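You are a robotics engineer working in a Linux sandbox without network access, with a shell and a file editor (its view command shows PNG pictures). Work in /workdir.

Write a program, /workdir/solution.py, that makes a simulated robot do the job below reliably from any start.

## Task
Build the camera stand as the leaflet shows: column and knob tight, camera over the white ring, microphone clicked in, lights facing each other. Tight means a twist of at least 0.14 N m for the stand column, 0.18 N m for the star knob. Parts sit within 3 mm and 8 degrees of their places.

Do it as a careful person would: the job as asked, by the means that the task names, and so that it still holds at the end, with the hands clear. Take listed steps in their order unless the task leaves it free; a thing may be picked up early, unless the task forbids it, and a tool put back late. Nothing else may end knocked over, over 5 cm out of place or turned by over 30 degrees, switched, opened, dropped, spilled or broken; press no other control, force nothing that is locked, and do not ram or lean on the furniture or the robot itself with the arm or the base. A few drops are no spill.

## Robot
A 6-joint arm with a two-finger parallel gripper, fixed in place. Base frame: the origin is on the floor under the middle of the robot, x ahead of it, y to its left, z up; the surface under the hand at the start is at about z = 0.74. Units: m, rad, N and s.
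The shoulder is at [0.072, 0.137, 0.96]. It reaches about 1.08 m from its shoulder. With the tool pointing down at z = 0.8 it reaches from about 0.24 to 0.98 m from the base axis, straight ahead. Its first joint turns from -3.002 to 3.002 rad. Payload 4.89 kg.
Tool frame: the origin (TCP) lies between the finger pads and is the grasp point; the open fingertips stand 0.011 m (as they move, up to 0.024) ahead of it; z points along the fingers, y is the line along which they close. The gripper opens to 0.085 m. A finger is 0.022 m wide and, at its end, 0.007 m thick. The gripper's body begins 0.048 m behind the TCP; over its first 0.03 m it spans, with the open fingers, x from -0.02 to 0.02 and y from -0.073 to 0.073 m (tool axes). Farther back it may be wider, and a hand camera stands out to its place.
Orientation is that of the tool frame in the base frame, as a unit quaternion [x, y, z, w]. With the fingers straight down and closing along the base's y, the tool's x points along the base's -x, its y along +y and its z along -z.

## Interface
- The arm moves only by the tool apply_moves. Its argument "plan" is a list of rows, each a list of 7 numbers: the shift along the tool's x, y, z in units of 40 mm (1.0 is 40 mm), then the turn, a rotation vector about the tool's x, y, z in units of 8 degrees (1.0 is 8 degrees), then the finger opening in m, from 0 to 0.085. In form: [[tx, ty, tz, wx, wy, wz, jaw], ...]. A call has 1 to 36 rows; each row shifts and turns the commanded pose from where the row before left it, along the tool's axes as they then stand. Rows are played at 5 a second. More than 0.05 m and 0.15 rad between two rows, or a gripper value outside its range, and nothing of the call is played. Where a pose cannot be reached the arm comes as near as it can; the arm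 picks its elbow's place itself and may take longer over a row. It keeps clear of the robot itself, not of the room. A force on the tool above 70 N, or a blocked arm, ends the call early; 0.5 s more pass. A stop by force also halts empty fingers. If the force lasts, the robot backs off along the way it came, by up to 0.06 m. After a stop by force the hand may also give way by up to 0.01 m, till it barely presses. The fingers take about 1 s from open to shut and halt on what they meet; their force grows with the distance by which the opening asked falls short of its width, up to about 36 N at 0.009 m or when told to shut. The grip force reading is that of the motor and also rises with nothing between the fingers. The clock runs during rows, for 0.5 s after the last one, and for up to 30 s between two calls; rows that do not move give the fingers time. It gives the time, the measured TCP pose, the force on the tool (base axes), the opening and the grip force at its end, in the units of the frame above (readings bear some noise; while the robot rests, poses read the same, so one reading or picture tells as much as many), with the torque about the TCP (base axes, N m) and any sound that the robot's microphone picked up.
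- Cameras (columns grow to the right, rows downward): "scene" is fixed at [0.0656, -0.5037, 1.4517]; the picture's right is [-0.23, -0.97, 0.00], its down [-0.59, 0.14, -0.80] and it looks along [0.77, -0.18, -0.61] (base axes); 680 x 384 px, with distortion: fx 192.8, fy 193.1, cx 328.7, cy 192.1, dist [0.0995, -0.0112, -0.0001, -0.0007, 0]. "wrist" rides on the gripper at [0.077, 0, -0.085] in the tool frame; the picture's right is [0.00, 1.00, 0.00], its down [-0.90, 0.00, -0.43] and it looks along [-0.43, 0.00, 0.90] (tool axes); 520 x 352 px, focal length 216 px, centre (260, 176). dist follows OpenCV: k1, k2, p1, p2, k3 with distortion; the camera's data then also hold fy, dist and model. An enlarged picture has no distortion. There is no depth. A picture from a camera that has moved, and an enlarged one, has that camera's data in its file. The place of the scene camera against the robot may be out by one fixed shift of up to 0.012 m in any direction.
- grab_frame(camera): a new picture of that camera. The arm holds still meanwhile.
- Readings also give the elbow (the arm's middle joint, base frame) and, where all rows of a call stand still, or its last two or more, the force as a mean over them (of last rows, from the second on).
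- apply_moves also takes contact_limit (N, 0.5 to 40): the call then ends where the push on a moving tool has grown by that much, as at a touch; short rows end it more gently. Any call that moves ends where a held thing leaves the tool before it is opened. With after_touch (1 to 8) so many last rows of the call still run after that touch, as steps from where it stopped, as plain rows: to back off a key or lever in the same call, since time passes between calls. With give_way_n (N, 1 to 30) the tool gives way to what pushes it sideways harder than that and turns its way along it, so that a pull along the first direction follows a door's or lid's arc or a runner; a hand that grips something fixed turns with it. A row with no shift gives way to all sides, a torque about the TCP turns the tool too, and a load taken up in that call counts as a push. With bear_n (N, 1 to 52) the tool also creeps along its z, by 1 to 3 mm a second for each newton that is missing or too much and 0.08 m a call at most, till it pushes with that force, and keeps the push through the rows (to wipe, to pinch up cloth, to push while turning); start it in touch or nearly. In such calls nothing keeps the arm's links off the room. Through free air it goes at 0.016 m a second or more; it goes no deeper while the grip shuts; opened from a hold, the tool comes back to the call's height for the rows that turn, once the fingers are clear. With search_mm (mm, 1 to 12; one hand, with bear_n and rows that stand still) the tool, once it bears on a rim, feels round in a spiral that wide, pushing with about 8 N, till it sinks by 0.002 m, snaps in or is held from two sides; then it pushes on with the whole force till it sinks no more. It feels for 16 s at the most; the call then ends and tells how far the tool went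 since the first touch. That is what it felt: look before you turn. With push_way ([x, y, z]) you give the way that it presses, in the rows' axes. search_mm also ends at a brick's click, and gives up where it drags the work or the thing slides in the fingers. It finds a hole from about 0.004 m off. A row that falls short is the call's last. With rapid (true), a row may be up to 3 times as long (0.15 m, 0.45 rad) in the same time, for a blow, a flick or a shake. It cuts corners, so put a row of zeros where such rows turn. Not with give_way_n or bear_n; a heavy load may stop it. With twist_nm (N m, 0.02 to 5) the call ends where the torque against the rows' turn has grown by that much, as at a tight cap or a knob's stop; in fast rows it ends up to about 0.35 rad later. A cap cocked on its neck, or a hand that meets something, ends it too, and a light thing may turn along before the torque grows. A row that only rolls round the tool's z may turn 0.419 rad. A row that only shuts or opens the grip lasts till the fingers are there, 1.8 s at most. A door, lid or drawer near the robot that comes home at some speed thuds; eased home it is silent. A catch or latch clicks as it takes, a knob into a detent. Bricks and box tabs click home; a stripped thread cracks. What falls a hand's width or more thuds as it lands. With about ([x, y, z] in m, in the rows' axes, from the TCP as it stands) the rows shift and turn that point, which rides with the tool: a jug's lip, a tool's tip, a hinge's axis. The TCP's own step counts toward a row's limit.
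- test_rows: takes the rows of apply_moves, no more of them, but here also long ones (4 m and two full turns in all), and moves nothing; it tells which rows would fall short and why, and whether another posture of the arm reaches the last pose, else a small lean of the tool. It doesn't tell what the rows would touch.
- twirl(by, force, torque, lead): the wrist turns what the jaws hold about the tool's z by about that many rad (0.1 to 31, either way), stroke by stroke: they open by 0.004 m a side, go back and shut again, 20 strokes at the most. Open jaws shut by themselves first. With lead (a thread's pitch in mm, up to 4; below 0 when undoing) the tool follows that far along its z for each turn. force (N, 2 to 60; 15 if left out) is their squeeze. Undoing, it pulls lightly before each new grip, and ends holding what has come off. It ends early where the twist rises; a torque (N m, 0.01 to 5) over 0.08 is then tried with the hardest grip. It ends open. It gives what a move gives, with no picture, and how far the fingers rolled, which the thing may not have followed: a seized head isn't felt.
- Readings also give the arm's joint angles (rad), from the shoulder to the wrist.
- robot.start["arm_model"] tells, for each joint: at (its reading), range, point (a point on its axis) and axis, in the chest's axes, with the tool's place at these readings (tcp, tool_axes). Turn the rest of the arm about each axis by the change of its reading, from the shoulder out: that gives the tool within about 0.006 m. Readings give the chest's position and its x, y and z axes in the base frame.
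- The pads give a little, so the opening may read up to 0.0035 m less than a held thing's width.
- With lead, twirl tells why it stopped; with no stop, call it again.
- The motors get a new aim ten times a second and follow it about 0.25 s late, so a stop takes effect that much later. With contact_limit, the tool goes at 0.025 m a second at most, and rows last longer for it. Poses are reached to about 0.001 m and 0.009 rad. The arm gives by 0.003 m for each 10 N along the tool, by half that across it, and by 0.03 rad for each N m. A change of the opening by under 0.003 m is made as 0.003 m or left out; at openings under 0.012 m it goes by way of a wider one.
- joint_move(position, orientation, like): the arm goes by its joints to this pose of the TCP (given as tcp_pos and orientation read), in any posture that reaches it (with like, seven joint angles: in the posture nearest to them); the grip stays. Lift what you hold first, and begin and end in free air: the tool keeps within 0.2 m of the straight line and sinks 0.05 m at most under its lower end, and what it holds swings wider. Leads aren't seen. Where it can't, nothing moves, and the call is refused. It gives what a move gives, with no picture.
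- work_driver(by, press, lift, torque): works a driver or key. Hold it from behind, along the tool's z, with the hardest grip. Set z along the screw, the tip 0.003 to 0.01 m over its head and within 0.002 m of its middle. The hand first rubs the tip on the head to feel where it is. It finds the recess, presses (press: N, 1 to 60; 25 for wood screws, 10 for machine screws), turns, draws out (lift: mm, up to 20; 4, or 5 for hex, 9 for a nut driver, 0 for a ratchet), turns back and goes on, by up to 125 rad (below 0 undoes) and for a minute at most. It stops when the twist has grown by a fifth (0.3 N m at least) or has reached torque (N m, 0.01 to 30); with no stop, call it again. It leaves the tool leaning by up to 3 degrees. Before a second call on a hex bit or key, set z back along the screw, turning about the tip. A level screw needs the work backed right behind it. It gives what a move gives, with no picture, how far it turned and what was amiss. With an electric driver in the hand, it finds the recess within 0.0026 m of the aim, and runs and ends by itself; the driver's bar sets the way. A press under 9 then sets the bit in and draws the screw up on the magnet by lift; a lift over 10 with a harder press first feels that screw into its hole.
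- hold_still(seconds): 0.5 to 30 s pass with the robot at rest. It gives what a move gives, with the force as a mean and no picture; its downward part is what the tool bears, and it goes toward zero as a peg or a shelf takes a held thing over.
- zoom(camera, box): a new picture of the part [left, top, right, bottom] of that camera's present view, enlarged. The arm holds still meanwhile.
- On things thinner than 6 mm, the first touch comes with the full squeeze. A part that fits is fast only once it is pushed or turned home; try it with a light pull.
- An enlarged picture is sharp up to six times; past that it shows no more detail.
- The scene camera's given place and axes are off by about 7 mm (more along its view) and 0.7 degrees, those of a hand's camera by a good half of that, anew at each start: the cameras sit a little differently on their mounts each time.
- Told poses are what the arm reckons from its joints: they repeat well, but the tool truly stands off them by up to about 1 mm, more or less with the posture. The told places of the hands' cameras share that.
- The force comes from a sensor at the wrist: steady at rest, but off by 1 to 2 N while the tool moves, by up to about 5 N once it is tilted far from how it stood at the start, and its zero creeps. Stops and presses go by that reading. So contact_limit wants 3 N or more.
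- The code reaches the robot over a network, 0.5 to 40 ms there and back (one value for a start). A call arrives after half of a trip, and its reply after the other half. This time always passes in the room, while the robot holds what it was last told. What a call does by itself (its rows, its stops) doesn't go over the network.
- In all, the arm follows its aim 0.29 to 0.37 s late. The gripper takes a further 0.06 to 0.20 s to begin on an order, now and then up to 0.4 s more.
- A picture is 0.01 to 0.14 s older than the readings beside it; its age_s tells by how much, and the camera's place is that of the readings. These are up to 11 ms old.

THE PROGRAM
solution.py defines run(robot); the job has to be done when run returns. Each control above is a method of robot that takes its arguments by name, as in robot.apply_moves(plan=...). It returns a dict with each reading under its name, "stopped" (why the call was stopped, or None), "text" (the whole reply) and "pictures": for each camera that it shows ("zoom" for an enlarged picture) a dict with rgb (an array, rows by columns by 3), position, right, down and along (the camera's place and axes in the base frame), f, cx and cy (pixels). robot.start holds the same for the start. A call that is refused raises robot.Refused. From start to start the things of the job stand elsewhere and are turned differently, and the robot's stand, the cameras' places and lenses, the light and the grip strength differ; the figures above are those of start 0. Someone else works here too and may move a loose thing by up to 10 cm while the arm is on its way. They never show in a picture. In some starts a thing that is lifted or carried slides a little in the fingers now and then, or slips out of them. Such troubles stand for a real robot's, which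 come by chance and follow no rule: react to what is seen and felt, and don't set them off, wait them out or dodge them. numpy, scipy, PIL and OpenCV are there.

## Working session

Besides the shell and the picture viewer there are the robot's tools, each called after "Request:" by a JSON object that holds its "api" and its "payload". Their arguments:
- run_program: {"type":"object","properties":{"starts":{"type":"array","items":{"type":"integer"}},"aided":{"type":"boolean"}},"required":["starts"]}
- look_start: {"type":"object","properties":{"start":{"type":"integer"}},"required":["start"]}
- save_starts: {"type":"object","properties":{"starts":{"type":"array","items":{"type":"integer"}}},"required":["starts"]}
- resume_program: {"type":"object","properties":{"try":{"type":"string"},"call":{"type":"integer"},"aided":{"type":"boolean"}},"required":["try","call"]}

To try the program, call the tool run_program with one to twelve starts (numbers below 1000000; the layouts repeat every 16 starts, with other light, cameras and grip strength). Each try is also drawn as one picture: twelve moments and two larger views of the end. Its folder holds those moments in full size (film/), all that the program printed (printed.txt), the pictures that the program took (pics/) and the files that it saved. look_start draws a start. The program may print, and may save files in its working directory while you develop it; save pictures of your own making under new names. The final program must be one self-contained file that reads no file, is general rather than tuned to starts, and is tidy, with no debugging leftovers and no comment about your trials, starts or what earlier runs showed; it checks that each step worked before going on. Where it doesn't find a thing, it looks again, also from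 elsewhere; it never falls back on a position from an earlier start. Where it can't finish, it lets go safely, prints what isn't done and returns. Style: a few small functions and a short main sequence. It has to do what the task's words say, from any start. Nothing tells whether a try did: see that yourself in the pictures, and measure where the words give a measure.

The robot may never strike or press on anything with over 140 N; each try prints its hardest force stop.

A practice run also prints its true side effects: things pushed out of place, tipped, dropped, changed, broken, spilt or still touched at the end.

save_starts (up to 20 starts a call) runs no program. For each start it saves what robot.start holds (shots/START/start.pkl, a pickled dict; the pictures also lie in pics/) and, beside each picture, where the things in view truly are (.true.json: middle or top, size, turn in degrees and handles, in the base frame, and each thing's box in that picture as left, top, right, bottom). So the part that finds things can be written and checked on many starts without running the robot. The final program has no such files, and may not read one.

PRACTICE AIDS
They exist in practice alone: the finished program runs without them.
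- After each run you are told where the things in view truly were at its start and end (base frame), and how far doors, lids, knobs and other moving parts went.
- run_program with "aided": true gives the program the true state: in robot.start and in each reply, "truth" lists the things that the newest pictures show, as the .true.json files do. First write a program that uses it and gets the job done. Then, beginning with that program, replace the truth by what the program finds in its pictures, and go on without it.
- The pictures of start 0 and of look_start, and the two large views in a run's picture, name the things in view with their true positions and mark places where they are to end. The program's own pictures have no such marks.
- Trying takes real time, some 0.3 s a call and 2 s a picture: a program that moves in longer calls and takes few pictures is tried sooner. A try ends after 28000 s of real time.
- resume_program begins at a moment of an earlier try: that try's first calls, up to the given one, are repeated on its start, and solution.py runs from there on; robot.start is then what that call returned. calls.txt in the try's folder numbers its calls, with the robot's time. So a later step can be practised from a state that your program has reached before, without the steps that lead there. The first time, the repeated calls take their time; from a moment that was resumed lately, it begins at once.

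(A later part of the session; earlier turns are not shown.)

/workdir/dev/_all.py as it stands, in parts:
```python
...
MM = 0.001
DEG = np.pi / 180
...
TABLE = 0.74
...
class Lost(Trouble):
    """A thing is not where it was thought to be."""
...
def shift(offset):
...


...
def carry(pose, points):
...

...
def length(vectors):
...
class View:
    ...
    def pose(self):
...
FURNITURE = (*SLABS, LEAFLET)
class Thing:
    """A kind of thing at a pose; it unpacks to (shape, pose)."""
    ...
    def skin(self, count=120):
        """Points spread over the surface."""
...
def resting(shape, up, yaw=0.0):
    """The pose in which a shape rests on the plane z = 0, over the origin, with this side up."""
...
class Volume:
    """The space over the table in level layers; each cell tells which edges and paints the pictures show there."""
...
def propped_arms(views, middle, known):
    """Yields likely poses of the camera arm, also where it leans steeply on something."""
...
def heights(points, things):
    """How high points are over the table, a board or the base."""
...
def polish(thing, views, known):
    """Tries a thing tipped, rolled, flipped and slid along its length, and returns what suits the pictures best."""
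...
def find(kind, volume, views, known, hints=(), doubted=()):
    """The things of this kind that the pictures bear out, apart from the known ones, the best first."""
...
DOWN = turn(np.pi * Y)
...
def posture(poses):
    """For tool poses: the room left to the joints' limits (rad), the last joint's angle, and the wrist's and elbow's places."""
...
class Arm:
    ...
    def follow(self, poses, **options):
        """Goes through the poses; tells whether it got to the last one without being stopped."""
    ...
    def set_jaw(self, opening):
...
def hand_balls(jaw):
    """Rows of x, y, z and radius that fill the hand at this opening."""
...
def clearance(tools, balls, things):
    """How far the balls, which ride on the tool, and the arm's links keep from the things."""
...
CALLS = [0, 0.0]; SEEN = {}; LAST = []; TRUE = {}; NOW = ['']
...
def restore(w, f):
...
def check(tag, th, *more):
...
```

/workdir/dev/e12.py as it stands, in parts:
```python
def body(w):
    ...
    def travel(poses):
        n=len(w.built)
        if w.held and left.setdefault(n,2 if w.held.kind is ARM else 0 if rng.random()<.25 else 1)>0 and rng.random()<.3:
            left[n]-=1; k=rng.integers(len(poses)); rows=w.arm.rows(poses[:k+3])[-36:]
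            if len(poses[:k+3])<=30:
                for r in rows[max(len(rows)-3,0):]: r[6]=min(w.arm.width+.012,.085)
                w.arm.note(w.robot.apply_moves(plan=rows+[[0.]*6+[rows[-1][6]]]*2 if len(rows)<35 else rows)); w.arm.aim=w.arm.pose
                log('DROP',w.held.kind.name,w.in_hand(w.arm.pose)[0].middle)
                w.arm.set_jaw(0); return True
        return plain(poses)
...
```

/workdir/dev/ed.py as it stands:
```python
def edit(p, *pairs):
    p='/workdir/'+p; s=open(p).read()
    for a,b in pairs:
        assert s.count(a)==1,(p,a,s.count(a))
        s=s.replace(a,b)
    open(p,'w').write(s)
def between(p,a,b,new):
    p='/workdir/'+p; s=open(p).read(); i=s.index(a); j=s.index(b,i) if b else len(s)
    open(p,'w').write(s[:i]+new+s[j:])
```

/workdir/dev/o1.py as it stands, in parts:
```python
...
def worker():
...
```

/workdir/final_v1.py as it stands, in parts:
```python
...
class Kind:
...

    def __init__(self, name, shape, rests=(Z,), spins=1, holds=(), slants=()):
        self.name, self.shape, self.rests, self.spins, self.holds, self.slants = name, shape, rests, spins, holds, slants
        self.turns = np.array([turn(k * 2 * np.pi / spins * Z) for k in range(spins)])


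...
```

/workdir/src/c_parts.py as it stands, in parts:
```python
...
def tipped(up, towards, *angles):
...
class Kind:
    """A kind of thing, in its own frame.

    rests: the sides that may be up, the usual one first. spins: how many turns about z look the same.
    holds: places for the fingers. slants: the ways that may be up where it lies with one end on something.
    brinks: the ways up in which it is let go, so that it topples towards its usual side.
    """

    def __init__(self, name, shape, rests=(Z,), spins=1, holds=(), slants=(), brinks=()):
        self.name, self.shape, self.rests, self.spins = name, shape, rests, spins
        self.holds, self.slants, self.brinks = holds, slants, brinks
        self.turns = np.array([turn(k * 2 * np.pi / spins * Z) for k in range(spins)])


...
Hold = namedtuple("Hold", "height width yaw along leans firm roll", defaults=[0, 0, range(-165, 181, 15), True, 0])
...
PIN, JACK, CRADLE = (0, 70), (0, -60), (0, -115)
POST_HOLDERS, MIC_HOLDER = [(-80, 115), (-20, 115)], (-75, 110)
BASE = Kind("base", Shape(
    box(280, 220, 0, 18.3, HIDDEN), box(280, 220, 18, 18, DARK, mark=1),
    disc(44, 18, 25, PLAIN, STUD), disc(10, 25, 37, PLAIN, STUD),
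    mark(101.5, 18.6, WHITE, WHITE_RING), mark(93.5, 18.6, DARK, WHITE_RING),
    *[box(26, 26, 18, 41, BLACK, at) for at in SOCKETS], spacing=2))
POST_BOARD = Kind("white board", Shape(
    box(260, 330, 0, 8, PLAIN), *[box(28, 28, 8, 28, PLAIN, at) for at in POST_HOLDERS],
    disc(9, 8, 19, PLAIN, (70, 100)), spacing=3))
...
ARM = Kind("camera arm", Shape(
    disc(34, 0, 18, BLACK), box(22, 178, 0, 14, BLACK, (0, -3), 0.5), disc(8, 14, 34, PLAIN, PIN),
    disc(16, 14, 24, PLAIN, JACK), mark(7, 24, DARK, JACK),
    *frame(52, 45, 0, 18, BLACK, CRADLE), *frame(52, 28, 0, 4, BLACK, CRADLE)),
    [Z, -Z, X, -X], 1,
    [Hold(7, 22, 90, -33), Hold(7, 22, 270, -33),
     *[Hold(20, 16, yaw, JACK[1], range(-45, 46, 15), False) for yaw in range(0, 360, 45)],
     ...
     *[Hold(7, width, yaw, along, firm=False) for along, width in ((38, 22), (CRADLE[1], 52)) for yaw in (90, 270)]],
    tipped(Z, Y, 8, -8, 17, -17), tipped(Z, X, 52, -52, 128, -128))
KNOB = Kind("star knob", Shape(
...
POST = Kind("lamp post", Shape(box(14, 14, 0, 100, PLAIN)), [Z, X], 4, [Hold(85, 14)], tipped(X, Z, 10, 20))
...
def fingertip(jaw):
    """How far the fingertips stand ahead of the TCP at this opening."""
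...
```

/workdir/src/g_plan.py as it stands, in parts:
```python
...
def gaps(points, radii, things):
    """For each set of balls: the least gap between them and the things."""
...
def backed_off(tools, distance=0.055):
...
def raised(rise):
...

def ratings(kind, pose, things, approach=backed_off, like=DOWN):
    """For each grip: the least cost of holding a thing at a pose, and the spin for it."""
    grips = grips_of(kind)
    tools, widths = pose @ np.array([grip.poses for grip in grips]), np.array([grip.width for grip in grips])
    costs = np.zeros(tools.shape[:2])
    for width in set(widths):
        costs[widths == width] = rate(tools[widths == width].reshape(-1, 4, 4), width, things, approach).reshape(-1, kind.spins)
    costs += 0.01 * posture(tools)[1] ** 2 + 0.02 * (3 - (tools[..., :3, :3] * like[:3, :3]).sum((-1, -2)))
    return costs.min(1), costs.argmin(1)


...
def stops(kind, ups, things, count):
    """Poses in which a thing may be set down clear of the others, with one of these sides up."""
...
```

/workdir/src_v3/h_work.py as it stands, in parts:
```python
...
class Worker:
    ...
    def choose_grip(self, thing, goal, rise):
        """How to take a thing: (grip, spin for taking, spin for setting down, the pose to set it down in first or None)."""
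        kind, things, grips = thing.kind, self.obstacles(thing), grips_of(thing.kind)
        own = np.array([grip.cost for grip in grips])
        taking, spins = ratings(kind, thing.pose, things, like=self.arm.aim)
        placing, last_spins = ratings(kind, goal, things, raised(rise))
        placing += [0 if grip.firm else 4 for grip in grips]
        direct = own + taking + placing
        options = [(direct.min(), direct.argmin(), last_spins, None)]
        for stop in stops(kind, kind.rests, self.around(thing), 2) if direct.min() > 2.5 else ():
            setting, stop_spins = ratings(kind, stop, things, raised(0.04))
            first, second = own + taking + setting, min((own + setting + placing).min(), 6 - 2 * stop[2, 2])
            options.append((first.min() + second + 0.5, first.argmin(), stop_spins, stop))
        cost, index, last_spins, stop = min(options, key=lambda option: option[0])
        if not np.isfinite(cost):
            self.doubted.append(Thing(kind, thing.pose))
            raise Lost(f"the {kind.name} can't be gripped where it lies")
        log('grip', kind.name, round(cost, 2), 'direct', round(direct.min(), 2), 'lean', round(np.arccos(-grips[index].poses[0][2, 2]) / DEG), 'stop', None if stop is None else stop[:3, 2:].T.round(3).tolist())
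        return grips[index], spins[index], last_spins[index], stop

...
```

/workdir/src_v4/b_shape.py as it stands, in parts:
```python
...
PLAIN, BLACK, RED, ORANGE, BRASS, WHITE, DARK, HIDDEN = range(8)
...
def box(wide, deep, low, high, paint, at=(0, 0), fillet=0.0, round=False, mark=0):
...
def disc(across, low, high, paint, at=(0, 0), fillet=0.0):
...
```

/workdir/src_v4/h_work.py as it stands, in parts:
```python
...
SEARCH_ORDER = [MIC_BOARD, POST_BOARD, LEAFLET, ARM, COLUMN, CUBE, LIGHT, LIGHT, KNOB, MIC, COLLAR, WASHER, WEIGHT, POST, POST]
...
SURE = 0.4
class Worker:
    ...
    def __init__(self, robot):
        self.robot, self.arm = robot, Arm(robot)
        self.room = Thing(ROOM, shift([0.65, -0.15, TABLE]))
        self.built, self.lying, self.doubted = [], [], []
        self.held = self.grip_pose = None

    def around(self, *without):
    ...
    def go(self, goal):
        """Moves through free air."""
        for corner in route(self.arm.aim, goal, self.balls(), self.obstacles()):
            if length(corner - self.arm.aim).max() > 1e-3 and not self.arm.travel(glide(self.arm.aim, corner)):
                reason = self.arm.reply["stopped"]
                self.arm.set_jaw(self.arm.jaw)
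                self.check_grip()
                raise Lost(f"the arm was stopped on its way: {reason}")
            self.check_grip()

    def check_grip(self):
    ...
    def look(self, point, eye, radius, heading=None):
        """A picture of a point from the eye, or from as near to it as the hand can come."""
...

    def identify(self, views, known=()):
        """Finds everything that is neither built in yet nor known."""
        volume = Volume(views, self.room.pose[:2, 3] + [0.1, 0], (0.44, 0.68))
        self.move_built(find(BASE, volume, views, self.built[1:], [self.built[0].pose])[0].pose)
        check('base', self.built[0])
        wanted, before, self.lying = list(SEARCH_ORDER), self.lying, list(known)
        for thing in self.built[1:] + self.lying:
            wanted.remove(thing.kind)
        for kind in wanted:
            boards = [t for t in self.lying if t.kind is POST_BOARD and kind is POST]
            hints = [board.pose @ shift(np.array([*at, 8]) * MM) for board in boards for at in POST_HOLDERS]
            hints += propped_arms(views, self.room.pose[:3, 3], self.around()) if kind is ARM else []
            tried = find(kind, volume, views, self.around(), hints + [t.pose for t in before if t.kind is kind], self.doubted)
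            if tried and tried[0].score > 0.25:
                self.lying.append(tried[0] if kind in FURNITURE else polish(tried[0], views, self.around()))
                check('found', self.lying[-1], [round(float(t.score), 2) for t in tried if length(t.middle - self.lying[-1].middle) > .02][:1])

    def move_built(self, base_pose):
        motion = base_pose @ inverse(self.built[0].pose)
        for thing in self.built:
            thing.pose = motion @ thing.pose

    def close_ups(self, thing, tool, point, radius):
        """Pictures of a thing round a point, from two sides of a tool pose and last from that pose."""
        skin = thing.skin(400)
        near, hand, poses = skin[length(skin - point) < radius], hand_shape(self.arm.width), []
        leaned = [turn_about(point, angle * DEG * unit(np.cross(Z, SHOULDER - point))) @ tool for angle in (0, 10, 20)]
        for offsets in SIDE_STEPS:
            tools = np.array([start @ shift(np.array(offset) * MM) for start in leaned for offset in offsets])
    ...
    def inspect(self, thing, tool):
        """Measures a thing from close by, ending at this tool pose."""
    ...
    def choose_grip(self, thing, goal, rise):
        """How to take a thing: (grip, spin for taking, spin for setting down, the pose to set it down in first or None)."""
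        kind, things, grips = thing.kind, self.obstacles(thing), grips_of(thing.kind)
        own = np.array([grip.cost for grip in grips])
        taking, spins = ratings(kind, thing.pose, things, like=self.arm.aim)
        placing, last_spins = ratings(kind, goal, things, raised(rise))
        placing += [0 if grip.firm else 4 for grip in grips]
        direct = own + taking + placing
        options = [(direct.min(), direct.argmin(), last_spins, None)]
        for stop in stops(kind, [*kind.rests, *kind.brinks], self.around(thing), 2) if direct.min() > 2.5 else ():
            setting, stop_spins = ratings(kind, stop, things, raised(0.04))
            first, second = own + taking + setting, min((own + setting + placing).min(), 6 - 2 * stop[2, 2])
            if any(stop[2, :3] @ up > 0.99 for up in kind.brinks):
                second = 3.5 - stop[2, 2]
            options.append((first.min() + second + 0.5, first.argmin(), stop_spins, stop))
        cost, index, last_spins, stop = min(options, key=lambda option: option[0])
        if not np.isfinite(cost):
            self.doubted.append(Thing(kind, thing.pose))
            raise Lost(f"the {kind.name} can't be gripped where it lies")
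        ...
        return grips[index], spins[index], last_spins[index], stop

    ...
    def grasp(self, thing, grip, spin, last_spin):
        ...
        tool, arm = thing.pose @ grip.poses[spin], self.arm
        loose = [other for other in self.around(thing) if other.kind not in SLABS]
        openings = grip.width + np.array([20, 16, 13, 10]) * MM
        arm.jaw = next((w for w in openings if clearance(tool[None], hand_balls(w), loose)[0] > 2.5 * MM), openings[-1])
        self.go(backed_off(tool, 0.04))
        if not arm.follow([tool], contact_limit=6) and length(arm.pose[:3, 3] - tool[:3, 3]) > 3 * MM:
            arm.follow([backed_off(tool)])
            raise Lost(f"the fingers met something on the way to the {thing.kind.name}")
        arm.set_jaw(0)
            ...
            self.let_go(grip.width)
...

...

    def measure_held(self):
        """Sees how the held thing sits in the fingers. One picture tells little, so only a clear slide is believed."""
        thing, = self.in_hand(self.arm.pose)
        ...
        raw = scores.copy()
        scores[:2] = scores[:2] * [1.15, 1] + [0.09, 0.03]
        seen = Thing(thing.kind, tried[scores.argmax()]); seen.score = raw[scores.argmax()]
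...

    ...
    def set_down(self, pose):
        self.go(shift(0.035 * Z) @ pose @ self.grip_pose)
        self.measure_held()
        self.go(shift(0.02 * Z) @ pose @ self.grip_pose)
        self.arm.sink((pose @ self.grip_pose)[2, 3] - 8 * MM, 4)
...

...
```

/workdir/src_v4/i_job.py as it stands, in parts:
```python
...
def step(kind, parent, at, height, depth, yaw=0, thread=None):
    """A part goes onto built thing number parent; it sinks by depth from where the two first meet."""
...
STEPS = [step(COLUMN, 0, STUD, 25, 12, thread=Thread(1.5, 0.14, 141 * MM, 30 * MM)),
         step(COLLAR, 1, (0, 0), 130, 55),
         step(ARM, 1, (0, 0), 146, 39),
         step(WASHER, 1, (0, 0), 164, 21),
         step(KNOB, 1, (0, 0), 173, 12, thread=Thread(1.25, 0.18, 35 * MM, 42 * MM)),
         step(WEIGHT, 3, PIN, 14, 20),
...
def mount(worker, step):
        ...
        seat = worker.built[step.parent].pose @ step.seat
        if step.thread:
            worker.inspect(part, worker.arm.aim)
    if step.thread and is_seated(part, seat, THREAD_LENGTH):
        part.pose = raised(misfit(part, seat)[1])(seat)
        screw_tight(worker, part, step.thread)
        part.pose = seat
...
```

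```bash
cd /workdir/dev; python3 - <<'E'
from ed import *
edit('src/c_parts.py',
("disc(34, 0, 18, BLACK), box(22, 178, 0, 14, BLACK, (0, -3), 0.5), disc(8, 14, 34, PLAIN, PIN),","disc(34, 0, 18, BLACK, fillet=0.5), box(22, 178, 0, 14, BLACK, (0, -3), 2), disc(8, 14, 34, PLAIN, PIN),"),
("    [Z, -Z, X, -X], 1,\n    [Hold(7, 22, 90, -33)","    [Z, -Z, X, -X, Y], 1,\n    [Hold(7, 22, 90, -33)"),
("tipped(Z, Y, 8, -8, 17, -17), tipped(Z, X, 52, -52, 128, -128))","[*tipped(Z, Y, 8, -8, 17, -17), *tipped(Z, X, 154, -154)])"))
edit('src/b_shape.py',
("    brinks: the ways up in which it is let go, so that it topples towards its usual side.\n",""),
("holds=(), slants=(), brinks=()):","holds=(), slants=()):"),
("self.holds, self.slants, self.brinks = holds, slants, brinks","self.holds, self.slants = holds, slants"),
("the ways that may be up where it lies with one end on something.","the ways that may be up where it lies askew."))
edit('src/g_plan.py',
('''def ratings(kind, pose, things, approach=backed_off, like=DOWN):
    """For each grip: the least cost of holding a thing at a pose, and the spin for it."""''',
'''def ratings(kind, pose, things, bumps, approach=backed_off, like=DOWN):
    """For each grip: the least cost of holding a thing at a pose, and the spin for it. bumps: tool poses to shun."""'''),
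('''    costs += 0.01 * posture(tools)[1] ** 2 + 0.02 * (3 - (tools[..., :3, :3] * like[:3, :3]).sum((-1, -2)))
''','''    costs += 0.01 * posture(tools)[1] ** 2 + 0.02 * unlikeness(tools, like)
    for bump in bumps:
        costs += 1.5 * (length(tools[..., :3, 3] - bump[:3, 3]) < 0.09) * (unlikeness(tools, bump) < 0.3)
'''),
('''def ratings(''','''def unlikeness(tools, other):
    """About the square of the angle between each tool pose and another."""
    return 3 - (tools[..., :3, :3] * other[:3, :3]).sum((-1, -2))


def ratings('''))
edit('src/h_work.py',
("self.built, self.lying, self.doubted = [], [], []","self.built, self.lying, self.doubted, self.bumps = [], [], [], []"),
('''                reason = self.arm.reply["stopped"]
                self.arm.set_jaw(self.arm.jaw)
                self.check_grip()
''','''                reason = self.arm.reply["stopped"]
                self.arm.set_jaw(self.arm.jaw)
                self.check_grip()
                self.bumps.append(self.arm.aim)
'''),
("ratings(kind, thing.pose, things, like=self.arm.aim)","ratings(kind, thing.pose, things, self.bumps, like=self.arm.aim)"),
("ratings(kind, goal, things, raised(rise))","ratings(kind, goal, things, self.bumps, raised(rise))"),
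("ratings(kind, stop, things, raised(0.04))","ratings(kind, stop, things, self.bumps, raised(0.04))"),
("stops(kind, [*kind.rests, *kind.brinks], self","stops(kind, kind.rests, self"),
('''            if any(stop[2, :3] @ up > 0.99 for up in kind.brinks):
                second = 3.5 - stop[2, 2]
''',''),
('''            arm.follow([backed_off(tool)])
            raise Lost(f"the fingers met''','''            self.bumps.append(arm.aim)
            arm.follow([backed_off(tool)])
            raise Lost(f"the fingers met'''),
('''    def measure_held(self):
        """Sees how the held thing sits in the fingers. One picture tells little, so only a clear slide is believed."""''',
'''    def measure_held(self, margin=0.03):
        """Sees how the held thing sits in the fingers. One picture tells little, so a slide must fit better by a margin."""'''),
("[1.15, 1] + [0.09, 0.03]","[1.15, 1] + [0.06, 0] + margin"),
('''        self.measure_held()
        self.go(shift(0.02''','''        self.measure_held(0.14)
        self.go(shift(0.02'''))
between('src/h_work.py','    def identify(','    def move_built','''    def identify(self, views, known=()):
        """Finds everything that is neither built in yet nor known; what shows but faintly has to fit in with the rest."""
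        volume = Volume(views, self.room.pose[:2, 3] + [0.1, 0], (0.44, 0.68))
        self.move_built(find(BASE, volume, views, self.built[1:], [self.built[0].pose])[0].pose)
        check('base', self.built[0])
        wanted, before, self.lying = list(SEARCH_ORDER), self.lying, list(known)
        for thing in self.built[1:] + self.lying:
            wanted.remove(thing.kind)
        for least in (SURE, 0.25):
            for kind in list(wanted):
                hints = self.hints(kind, views) + [thing.pose for thing in before if thing.kind is kind]
                tried = find(kind, volume, views, self.around(), hints, self.doubted)
                if not tried or tried[0].score < 0.25:
                    continue
                thing = tried[0] if kind in FURNITURE else polish(tried[0], views, self.around())
                if thing.score > least or kind in FURNITURE:
                    self.lying.append(thing)
                    wanted.remove(kind)
                    check('found', self.lying[-1], least, [round(float(t.score), 2) for t in tried if length(t.middle - self.lying[-1].middle) > .02][:1])

    def hints(self, kind, views):
        """Poses that are worth trying for a kind of thing, beside those that the search finds."""
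        if kind is ARM:
            return list(propped_arms(views, self.room.pose[:3, 3], self.around()))
        boards = [thing for thing in self.lying if thing.kind is POST_BOARD and kind is POST]
        return [board.pose @ shift(np.array([*at, 8]) * MM) for board in boards for at in POST_HOLDERS]

''')
edit('src/i_job.py',('''        if step.thread:
            worker.inspect(part, worker.arm.aim)
''','''        if step.thread:
            worker.inspect(part, worker.arm.aim)
    else:
        worker.look(part.middle, part.middle + [-0.08, 0, 0.1 + part.shape.radius], part.shape.radius)
'''))
E
cat > plan2.py <<'E'
from b1 import *
import core
out=[]; core.log=lambda *a:None
rng=np.random.default_rng(1)
for f in sorted(glob.glob('/workdir/runs/034_*/state_3.pkl'))[:7]:
  for up in (-Z,tipped(Z,X,154)[0],X):
    w=worker(); restore(w,f); st=STEPS[2]; t=[t for t in w.lying if t.kind is ARM][0]; seat=w.built[1].pose@st.seat
    for _ in range(200):
        p=resting(ARM.shape,up,rng.uniform(0,6.3)); p=shift([rng.uniform(.5,.82),w.room.pose[1,3]+rng.uniform(-.35,.35),TABLE])@p
        t.pose=raised(-heights(Thing(ARM,p).skin(),w.around(t)).min())(p)
        if gaps(t.skin(400)+.002*Z,np.zeros(len(t.skin(400))),w.around(t))>0: break
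    o=[f.split('/')[-2][9:],str(up.round(1))]; t0=time.time()
    for k in range(4):
        try: g,s,l,stop=w.choose_grip(t,seat,st.depth+.02)
        except Trouble: o.append('FAIL'); break
        tilt=lambda p:round(np.arccos(-p[2,2])/DEG)
        tip=carry(g.poses[0],fingertip(g.width)*Z)
        o.append(f"| w{g.width*1e3:.0f} y{tip[1]*1e3:.0f} {tilt(t.pose@g.poses[s])}>{tilt((seat if stop is None else stop)@g.poses[l])} "+('seat' if stop is None else str(stop[2,:3].round().astype(int))))
        if stop is None: break
        t.pose=stop
    print(*o,round(time.time()-t0),flush=True)
E
python3 plan2.py
```

```text
113 [-0. -0. -1.] | w22 y30 30>60 [0 1 0] | w22 y-37 45>45 seat 3
113 [ 0.4  0.  -0.9] | w22 y-37 51>45 [0 1 0] | w22 y-37 45>45 seat 3
113 [1. 0. 0.] | w14 y-41 30>60 [0 1 0] | w22 y-37 45>45 seat 2
115 [-0. -0. -1.] | w22 y-35 45>45 [0 1 0] | w22 y-37 45>45 seat 2
115 [ 0.4  0.  -0.9] | w22 y-37 51>45 [0 1 0] | w22 y-37 45>45 seat 2
115 [1. 0. 0.] | w14 y-41 30>60 [0 1 0] | w22 y-37 45>45 seat 2
117 [-0. -0. -1.] | w22 y-44 45>45 [0 1 0] | w22 y-40 60>30 seat 2
117 [ 0.4  0.  -0.9] | w22 y-40 51>45 [0 1 0] | w22 y-40 60>30 seat 2
117 [1. 0. 0.] | w14 y-45 45>45 [0 1 0] | w22 y-37 45>45 seat 2
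118 [-0. -0. -1.] | w22 y-40 30>60 [0 1 0] | w22 y-37 45>45 seat 3
118 [ 0.4  0.  -0.9] | w22 y-37 51>45 [0 1 0] | w22 y-37 45>45 seat 3
118 [1. 0. 0.] | w14 y-41 30>60 [0 1 0] | w22 y-40 60>30 seat 3
120 [-0. -0. -1.] | w22 y-34 30>60 [0 1 0] | w22 y-37 45>45 seat 3
120 [ 0.4  0.  -0.9] | w22 y-33 26>0 [ 0  0 -1] | w22 y-44 45>45 [0 1 0] | w22 y-40 60>30 seat 5
120 [1. 0. 0.] | w14 y-41 30>60 [0 1 0] | w22 y-40 60>30 seat 3
121 [-0. -0. -1.] | w22 y-29 15>15 [ 0  0 -1] | w22 y-44 45>45 [0 1 0] | w22 y-37 45>45 seat 5
121 [ 0.4  0.  -0.9] | w22 y-37 51>45 [0 1 0] | w22 y-37 45>45 seat 2
121 [1. 0. 0.] | w14 y34 45>45 [0 1 0] | w22 y-37 45>45 seat 3
122 [-0. -0. -1.] | w22 y-36 30>60 [0 1 0] | w22 y-37 75>15 seat 2
122 [ 0.4  0.  -0.9] | w22 y-40 51>45 [0 1 0] | w22 y-37 75>15 seat 2
122 [1. 0. 0.] | w14 y-45 45>45 [0 1 0] | w22 y-37 75>15 seat 2Traceback (most recent call last):
  File "<stdin>", line 6, in <module>
  File "/workdir/dev/ed.py", line 4, in edit
    assert s.count(a)==1,(p,a,s.count(a))
           ^^^^^^^^^^^^^
AssertionError: ('/workdir/src/b_shape.py', '    brinks: the ways up in which it is let go, so that it topples towards its usual side.\n', 0)
```

```bash
cd /workdir/dev; grep -n brinks ../src/*.py; python3 - <<'E'
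from ed import *
edit('src/c_parts.py',
("    brinks: the ways up in which it is let go, so that it topples towards its usual side.\n",""),
("holds=(), slants=(), brinks=()):","holds=(), slants=()):"),
("self.holds, self.slants, self.brinks = holds, slants, brinks","self.holds, self.slants = holds, slants"),
("the ways that may be up where it lies with one end on something.","the ways that may be up where it lies askew."))
edit('src/g_plan.py',
('''def ratings(kind, pose, things, approach=backed_off, like=DOWN):
    """For each grip: the least cost of holding a thing at a pose, and the spin for it."""''',
'''def ratings(kind, pose, things, bumps, approach=backed_off, like=DOWN):
    """For each grip: the least cost of holding a thing at a pose, and the spin for it. bumps: tool poses to shun."""'''),
('''    costs += 0.01 * posture(tools)[1] ** 2 + 0.02 * (3 - (tools[..., :3, :3] * like[:3, :3]).sum((-1, -2)))
''','''    costs += 0.01 * posture(tools)[1] ** 2 + 0.02 * unlikeness(tools, like)
    for bump in bumps:
        costs += 1.5 * (length(tools[..., :3, 3] - bump[:3, 3]) < 0.09) * (unlikeness(tools, bump) < 0.3)
'''),
('''def ratings(''','''def unlikeness(tools, other):
    """About the square of the angle between each tool pose and another."""
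    return 3 - (tools[..., :3, :3] * other[:3, :3]).sum((-1, -2))


def ratings('''))
edit('src/h_work.py',
("self.built, self.lying, self.doubted = [], [], []","self.built, self.lying, self.doubted, self.bumps = [], [], [], []"),
('''                reason = self.arm.reply["stopped"]
                self.arm.set_jaw(self.arm.jaw)
                self.check_grip()
''','''                reason = self.arm.reply["stopped"]
                self.arm.set_jaw(self.arm.jaw)
                self.check_grip()
                self.bumps.append(self.arm.aim)
'''),
("ratings(kind, thing.pose, things, like=self.arm.aim)","ratings(kind, thing.pose, things, self.bumps, like=self.arm.aim)"),
("ratings(kind, goal, things, raised(rise))","ratings(kind, goal, things, self.bumps, raised(rise))"),
("ratings(kind, stop, things, raised(0.04))","ratings(kind, stop, things, self.bumps, raised(0.04))"),
("stops(kind, [*kind.rests, *kind.brinks], self","stops(kind, kind.rests, self"),
('''            if any(stop[2, :3] @ up > 0.99 for up in kind.brinks):
                second = 3.5 - stop[2, 2]
''',''),
('''            arm.follow([backed_off(tool)])
            raise Lost(f"the fingers met''','''            self.bumps.append(arm.aim)
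            arm.follow([backed_off(tool)])
            raise Lost(f"the fingers met'''),
('''    def measure_held(self):
        """Sees how the held thing sits in the fingers. One picture tells little, so only a clear slide is believed."""''',
'''    def measure_held(self, margin=0.03):
        """Sees how the held thing sits in the fingers. One picture tells little, so a slide must fit better by a margin."""'''),
("[1.15, 1] + [0.09, 0.03]","[1.15, 1] + [0.06, 0] + margin"),
('''        self.measure_held()
        self.go(shift(0.02''','''        self.measure_held(0.14)
        self.go(shift(0.02'''))
between('src/h_work.py','    def identify(','    def move_built','''    def identify(self, views, known=()):
        """Finds everything that is neither built in yet nor known; what shows but faintly has to fit in with the rest."""
        volume = Volume(views, self.room.pose[:2, 3] + [0.1, 0], (0.44, 0.68))
        self.move_built(find(BASE, volume, views, self.built[1:], [self.built[0].pose])[0].pose)
        check('base', self.built[0])
        wanted, before, self.lying = list(SEARCH_ORDER), self.lying, list(known)
        for thing in self.built[1:] + self.lying:
            wanted.remove(thing.kind)
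        for least in (SURE, 0.25):
            for kind in list(wanted):
                hints = self.hints(kind, views) + [thing.pose for thing in before if thing.kind is kind]
                tried = find(kind, volume, views, self.around(), hints, self.doubted)
                if not tried or tried[0].score < 0.25:
                    continue
                thing = tried[0] if kind in FURNITURE else polish(tried[0], views, self.around())
                if thing.score > least or kind in FURNITURE:
                    self.lying.append(thing)
                    wanted.remove(kind)
                    check('found', self.lying[-1], least, [round(float(t.score), 2) for t in tried if length(t.middle - self.lying[-1].middle) > .02][:1])

    def hints(self, kind, views):
        """Poses that are worth trying for a kind of thing, beside those that the search finds."""
        if kind is ARM:
            return list(propped_arms(views, self.room.pose[:3, 3], self.around()))
        boards = [thing for thing in self.lying if thing.kind is POST_BOARD and kind is POST]
        return [board.pose @ shift(np.array([*at, 8]) * MM) for board in boards for at in POST_HOLDERS]

''')
edit('src/i_job.py',('''        if step.thread:
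            worker.inspect(part, worker.arm.aim)
''','''        if step.thread:
            worker.inspect(part, worker.arm.aim)
    else:
        worker.look(part.middle, part.middle + [-0.08, 0, 0.1 + part.shape.radius], part.shape.radius)
'''))
E
python3 plan2.py; grep -n "STATE\|DROP\|TROUBLE" ../runs/034_start121/log.txt | cut -c1-130; grep -E "found" ../runs/034_start1{17,21,22}/log.txt | awk '{for(i=1;i<=NF;i++) if($i=="err"||$i=="at"){ if($(i-1)<0.42) print}}' | cut -c20-150 | head -50
```

```text
../src/c_parts.py:21:    brinks: the ways up in which it is let go, so that it topples towards its usual side.
../src/c_parts.py:24:    def __init__(self, name, shape, rests=(Z,), spins=1, holds=(), slants=(), brinks=()):
../src/c_parts.py:26:        self.holds, self.slants, self.brinks = holds, slants, brinks
../src/h_work.py:158:        for stop in stops(kind, [*kind.rests, *kind.brinks], self.around(thing), 2) if direct.min() > 2.5 else ():
../src/h_work.py:161:            if any(stop[2, :3] @ up > 0.99 for up in kind.brinks):
113 [-0. -0. -1.] | w22 y30 30>60 [0 1 0] | w22 y-37 45>45 seat 3
113 [ 0.4  0.  -0.9] | w22 y-37 51>45 [0 1 0] | w22 y-37 45>45 seat 3
113 [1. 0. 0.] | w14 y-41 30>60 [0 1 0] | w22 y-37 45>45 seat 3
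115 [-0. -0. -1.] | w22 y-35 45>45 [0 1 0] | w22 y-37 45>45 seat 2
115 [ 0.4  0.  -0.9] | w22 y-37 51>45 [0 1 0] | w22 y-37 45>45 seat 2
115 [1. 0. 0.] | w14 y-41 30>60 [0 1 0] | w22 y-37 45>45 seat 2
117 [-0. -0. -1.] | w22 y-44 45>45 [0 1 0] | w22 y-40 60>30 seat 2
117 [ 0.4  0.  -0.9] | w22 y-40 51>45 [0 1 0] | w22 y-40 60>30 seat 2
117 [1. 0. 0.] | w14 y-45 45>45 [0 1 0] | w22 y-37 45>45 seat 2
118 [-0. -0. -1.] | w22 y-40 30>60 [0 1 0] | w22 y-37 45>45 seat 3
118 [ 0.4  0.  -0.9] | w22 y-37 51>45 [0 1 0] | w22 y-37 45>45 seat 3
118 [1. 0. 0.] | w14 y-41 30>60 [0 1 0] | w22 y-40 60>30 seat 2
120 [-0. -0. -1.] | w22 y-34 30>60 [0 1 0] | w22 y-37 45>45 seat 3
120 [ 0.4  0.  -0.9] | w22 y-33 26>0 [ 0  0 -1] | w22 y-44 45>45 [0 1 0] | w22 y-40 60>30 seat 5
120 [1. 0. 0.] | w14 y-41 30>60 [0 1 0] | w22 y-40 60>30 seat 3
121 [-0. -0. -1.] | w22 y-29 15>15 [ 0  0 -1] | w22 y-44 45>45 [0 1 0] | w22 y-37 45>45 seat 5
121 [ 0.4  0.  -0.9] | w22 y-37 51>45 [0 1 0] | w22 y-37 45>45 seat 2
121 [1. 0. 0.] | w14 y34 45>45 [0 1 0] | w22 y-37 45>45 seat 2
122 [-0. -0. -1.] | w22 y-36 30>60 [0 1 0] | w22 y-37 75>15 seat 2
122 [ 0.4  0.  -0.9] | w22 y-40 51>45 [0 1 0] | w22 y-37 75>15 seat 2
122 [1. 0. 0.] | w14 y-45 45>45 [0 1 0] | w22 y-37 75>15 seat 2
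19:[58 120s] ===== STATE 1 stand column
24:[76 184s] DROP stand column [0.687 0.067 0.809]
25:[78 190s] TROUBLE the stand column slipped out of the fingers
45:[129 317s] TROUBLE the stand column can't be gripped where it lies
65:[185 455s] TROUBLE the stand column can't be gripped where it lies
99:[299 815s] ===== STATE 2 stop collar
104:[313 842s] DROP stop collar [0.54  0.031 0.862]
105:[315 848s] TROUBLE the stop collar slipped out of the fingers
132:[389 1013s] ===== STATE 3 camera arm
138:[404 1049s] DROP camera arm [ 0.573 -0.319  1.026]
139:[406 1054s] TROUBLE the camera arm slipped out of the fingers
160:[462 1210s] DROP camera arm [ 0.678 -0.411  0.944]
161:[464 1215s] TROUBLE the camera arm slipped out of the fingers
204:[608 1565s] ===== STATE 4 brass washer
210:[623 1603s] DROP brass washer [ 0.648 -0.279  0.974]
211:[625 1608s] TROUBLE the brass washer slipped out of the fingers
238:[715 1798s] ===== STATE 5 star knob
243:[730 1830s] DROP star knob [ 0.563 -0.407  0.891]
244:[732 1835s] TROUBLE the star knob slipped out of the fingers
278:[862 2277s] ===== STATE 6 counterweight
284:[884 2317s] DROP counterweight [ 0.632 -0.284  1.027]
285:[886 2323s] TROUBLE the counterweight slipped out of the fingers
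309:[974 2515s] ===== STATE 7 cube camera
320:[1010 2570s] ===== STATE 8 microphone
332:[1053 2652s] ===== STATE 9 lamp post
337:[1074 2691s] DROP lamp post [ 0.463 -0.093  0.861]
338:[1076 2696s] TROUBLE the lamp post slipped out of the fingers
359:[1166 2886s] ===== STATE 10 lamp post
367:[1196 2954s] DROP lamp post [ 0.738 -0.133  0.883]
368:[1198 2959s] TROUBLE the lamp post slipped out of the fingers
388:[1291 3162s] ===== STATE 11 film light
394:[1311 3204s] DROP film light [ 0.491 -0.16   0.996]
395:[1313 3210s] TROUBLE the film light slipped out of the fingers
407:[1373 3357s] TROUBLE the fingers met something on the way to the film light
419:[1439 3513s] TROUBLE the fingers met something on the way to the film light
444:[1551 3748s] ===== STATE 12 film light
449:[1564 3780s] DROP film light [0.579 0.198 0.794]
450:[1566 3786s] TROUBLE the film light slipped out of the fingers
1/log.txt:[58 120s] found microphone 0.39 err [ 0.4 -0.2  0.3] tilt 90v91 [0.06]
1/log.txt:[120 270s] found lamp post 0.34 err [ 0.3 -1.  -0.3] tilt 0v0 yaw -3.4 [0.3]
1/log.txt:[176 410s] found white board 0.4 err [ 0.3 -1.   0. ] tilt 0v0 yaw 0.0 [0.22]
1/log.txt:[176 410s] found microphone 0.39 err [ 0.6 -0.2 -0.5] tilt 90v91 [0.06]
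1/log.txt:[176 410s] found lamp post 0.41 err [ 0.3 -0.3 -0.8] tilt 0v0 yaw -0.6 [0.29]
1/log.txt:[230 543s] found microphone 0.39 err [ 0.6 -0.2  0.2] tilt 90v91 [0.04]
1/log.txt:[355 924s] found lamp post 0.32 err [ 0.2 -1.2 -0. ] tilt 0v0 yaw -3.8 [0.3]
1/log.txt:[447 1134s] found lamp post 0.32 err [ 0.  -1.1 -0. ] tilt 0v0 yaw -4.8 [0.3]
1/log.txt:[507 1298s] found white board 0.39 err [ 0.3 -1.1  0. ] tilt 0v0 yaw 0.1 [0.21]
1/log.txt:[507 1298s] found lamp post 0.41 err [ 0.2 -0.4 -1.3] tilt 0v0 yaw 2.3 [0.48]
1/log.txt:[666 1688s] found brass washer 0.31 err [ 0.8 -0.6 -0.6] tilt 0v0 [0.07]
1/log.txt:[666 1688s] found lamp post 0.35 err [ 0.3 -0.4 -0.5] tilt 0v0 yaw -1.5 [0.35]
1/log.txt:[776 1921s] found lamp post 0.36 err [ 0.2 -0.6 -0.5] tilt 0v0 yaw -0.9 [0.3]
1/log.txt:[928 2404s] found lamp post 0.36 err [ 0.2 -0.5 -0.1] tilt 0v0 yaw -1.2 [0.29]
1/log.txt:[1119 2782s] found lamp post 0.34 err [-0.2 -0.8  1.7] tilt 0v0 yaw -1.4 [0.48]
2/log.txt:[286 890s] found lamp post 0.4 err [-0.7  0.6  2.2] tilt 0v0 yaw -0.2 [0.4]
2/log.txt:[350 1089s] found film light 0.41 err [-1.2 -0.2  1.2] tilt 0v0 yaw -0.3 [0.19]
```

```bash
cd /workdir/dev; python3 - <<'E'
from ed import *
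edit('src/h_work.py',('''        for least in (SURE, 0.25):
            for kind in list(wanted):
''','''        for least, order in ((SURE, 1), (0.25, -1)):
            for kind in wanted[::order]:
'''))
E
sed -n 394,443p ../runs/034_start121/log.txt | grep -v -E "found (cream|white|leaf)|base base" | cut -c1-200; python3 tl.py 034_start121 3 0.85 c1364 c1367 c1370 c1430 c1433 c1436
```

```text
[1311 3204s] DROP film light [ 0.491 -0.16   0.996]
[1313 3210s] TROUBLE the film light slipped out of the fingers
[1356 3293s] perched film light 0.03 err [-132.1 -121.1  131.2] tilt 0v88 yaw -132.5 BAD
[1356 3293s] found film light 0.64 err [ 1.3  0.6 -2.5] tilt 90v90 [0.56]
[1356 3293s] found film light 0.56 err [ 0.2 -1.1 -0.8] tilt 88v88 [0.12]
[1361 3329s] arm yaw camera arm 0.74 err [ 0.4 -0.7 -0. ] tilt 0v0 yaw -0.0 -0.68
[1362 3333s] grip film light 2.98 direct inf lean 75 stop [[0.0, 0.0, 1.0], [0.605, 0.138, 0.748]]
[1370 3349s] inspect film light 0.63 err [ 0.8 -0.5 -0.5] tilt 88v88 [0.582 0.555 0.252]
[1370 3349s] grip film light 2.87 direct inf lean 75 stop [[0.0, 0.0, 1.0], [0.605, 0.138, 0.748]]
[1373 3357s] TROUBLE the fingers met something on the way to the film light
[1421 3447s] perched film light 0.03 err [-129.8 -123.1  138.6] tilt 0v88 yaw -124.8 BAD
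[1421 3447s] found film light 0.69 err [ 0.9 -0.3 -0.8] tilt 90v90 [0.58]
[1421 3447s] found film light 0.57 err [ 0.3 -1.2 -1. ] tilt 85v88 [0.19]
[1427 3484s] arm yaw camera arm 0.67 err [ 0.5 -0.9 -0. ] tilt 0v0 yaw 0.1 -1.02
[1428 3487s] grip film light 2.79 direct inf lean 60 stop [[0.0, 0.0, 1.0], [0.605, 0.138, 0.748]]
[1435 3501s] inspect film light 0.63 err [ 0.9 -0.7 -0.8] tilt 88v88 [0.55  0.495 0.16 ]
[1435 3501s] grip film light 2.93 direct inf lean 75 stop [[0.0, 0.0, 1.0], [0.605, 0.138, 0.748]]
[1439 3513s] TROUBLE the fingers met something on the way to the film light
[1483 3597s] perched film light 0.03 err [-130.1 -122.8  139. ] tilt 0v88 yaw -126.9 BAD
[1483 3597s] found film light 0.68 err [ 0.9 -0.2 -1.4] tilt 90v90 [0.54]
[1483 3597s] found film light 0.54 err [ 0.3 -1.4 -1. ] tilt 87v88 [0.15]
[1488 3633s] arm yaw camera arm 0.73 err [ 0.4 -0.8 -0.4] tilt 1v0 yaw 0.1 -0.84
[1489 3637s] grip film light 2.88 direct inf lean 60 stop [[0.0, 0.0, 1.0], [0.605, 0.138, 0.748]]
[1497 3651s] inspect film light 0.63 err [ 1.1 -0.8 -1.1] tilt 87v88 [ 0.826  0.538 -0.118]
[1497 3651s] grip film light 2.81 direct inf lean 60 stop [[0.0, 0.0, 1.0], [0.605, 0.138, 0.748]]
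[1501 3663s] grasped 0.054 0.054 [ 0.19  0.34 -0.21] [ 0.077 -0.083  0.303]
[1507 3674s] held film light 0.65 err [-0.2  0.2 -1.4] tilt 0v1 yaw 0.1 0 [0.65 0.66 0.66] [-0.42   0.25  -0.185] [-0.124 -0.056  0.234]
[1510 3680s] set down [-0.067  0.272 -1.013] [-0.4 -1.6  1.2]
[1513 3687s] grip film light 0.18 direct 0.18 lean 0 stop None
[1522 3700s] inspect film light 0.6 err [ 0.3 -0.  -0.2] tilt 0v0 yaw -0.1 [ 1.062 -0.932  0.769]
[1522 3700s] grip film light 0.13 direct 0.13 lean 0 stop None
[1526 3708s] grasped 0.0276 0.028 [ 0.43 -1.46 -0.35] [ 0.337 -0.157 -0.077]
[1538 3729s] parent lamp post 0.54 err [ 0.5 -0.5 -0.1] tilt 0v0 yaw -0.3 [0.141 0.246 0.423] -0.2
[1539 3729s] held film light 0.42 err [ 0.8 -0.3 -0.1] tilt 0v0 yaw -0.2 0 [0.42 0.52 0.52] [-0.275 -0.25   0.122] [-0.029 -0.166 -0.077]
[1540 3730s] trimmed [ 0.1  0.1 23.3]
[1542 3736s] lowered [-0.18  -0.207 -1.367] [-0.6 -0.8  8.6] 0
[1551 3748s] inspect film light 0.63 err [ 0.4 -0.1 -0.3] tilt 0v0 yaw 0.0 [0.179 0.75  0.124]
[1551 3748s] misfit [ 0.406 -0.818  0.128]
```

View /workdir/pics/o.png

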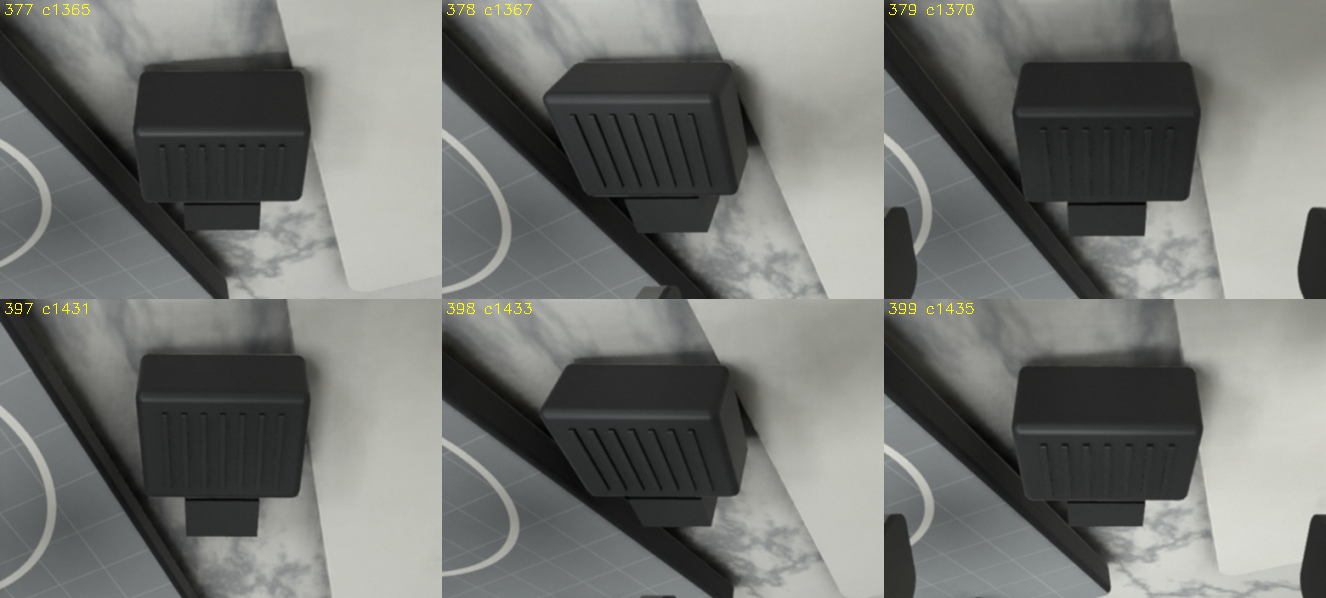

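```bash
cd /workdir/dev; python3 - <<'E'
from ed import *
between('src/h_work.py','        loose = [other for other in self.around(thing) if','        self.go(backed_off(tool, 0.04))','''        openings = grip.width + np.array([20, 16, 13, 10]) * MM
        arm.jaw = max(openings, key=lambda jaw: sum(min(clearance(tool[None], hand_balls(jaw), [other])[0], 2.5 * MM)
                                                    for other in self.around(thing)))
''')
edit('dev/e12.py',("0 if rng.random()<.25 else 1","0 if rng.random()<.5 else 1"),("        n=len(w.built)\n","        n=len(w.built)\n        if CALLS[0]>1250: w.arm.travel=plain; raise RuntimeError('enough')\n"))
E
cd ..; dev/mk.sh dev/e12.py
```

```text
(no output)
```

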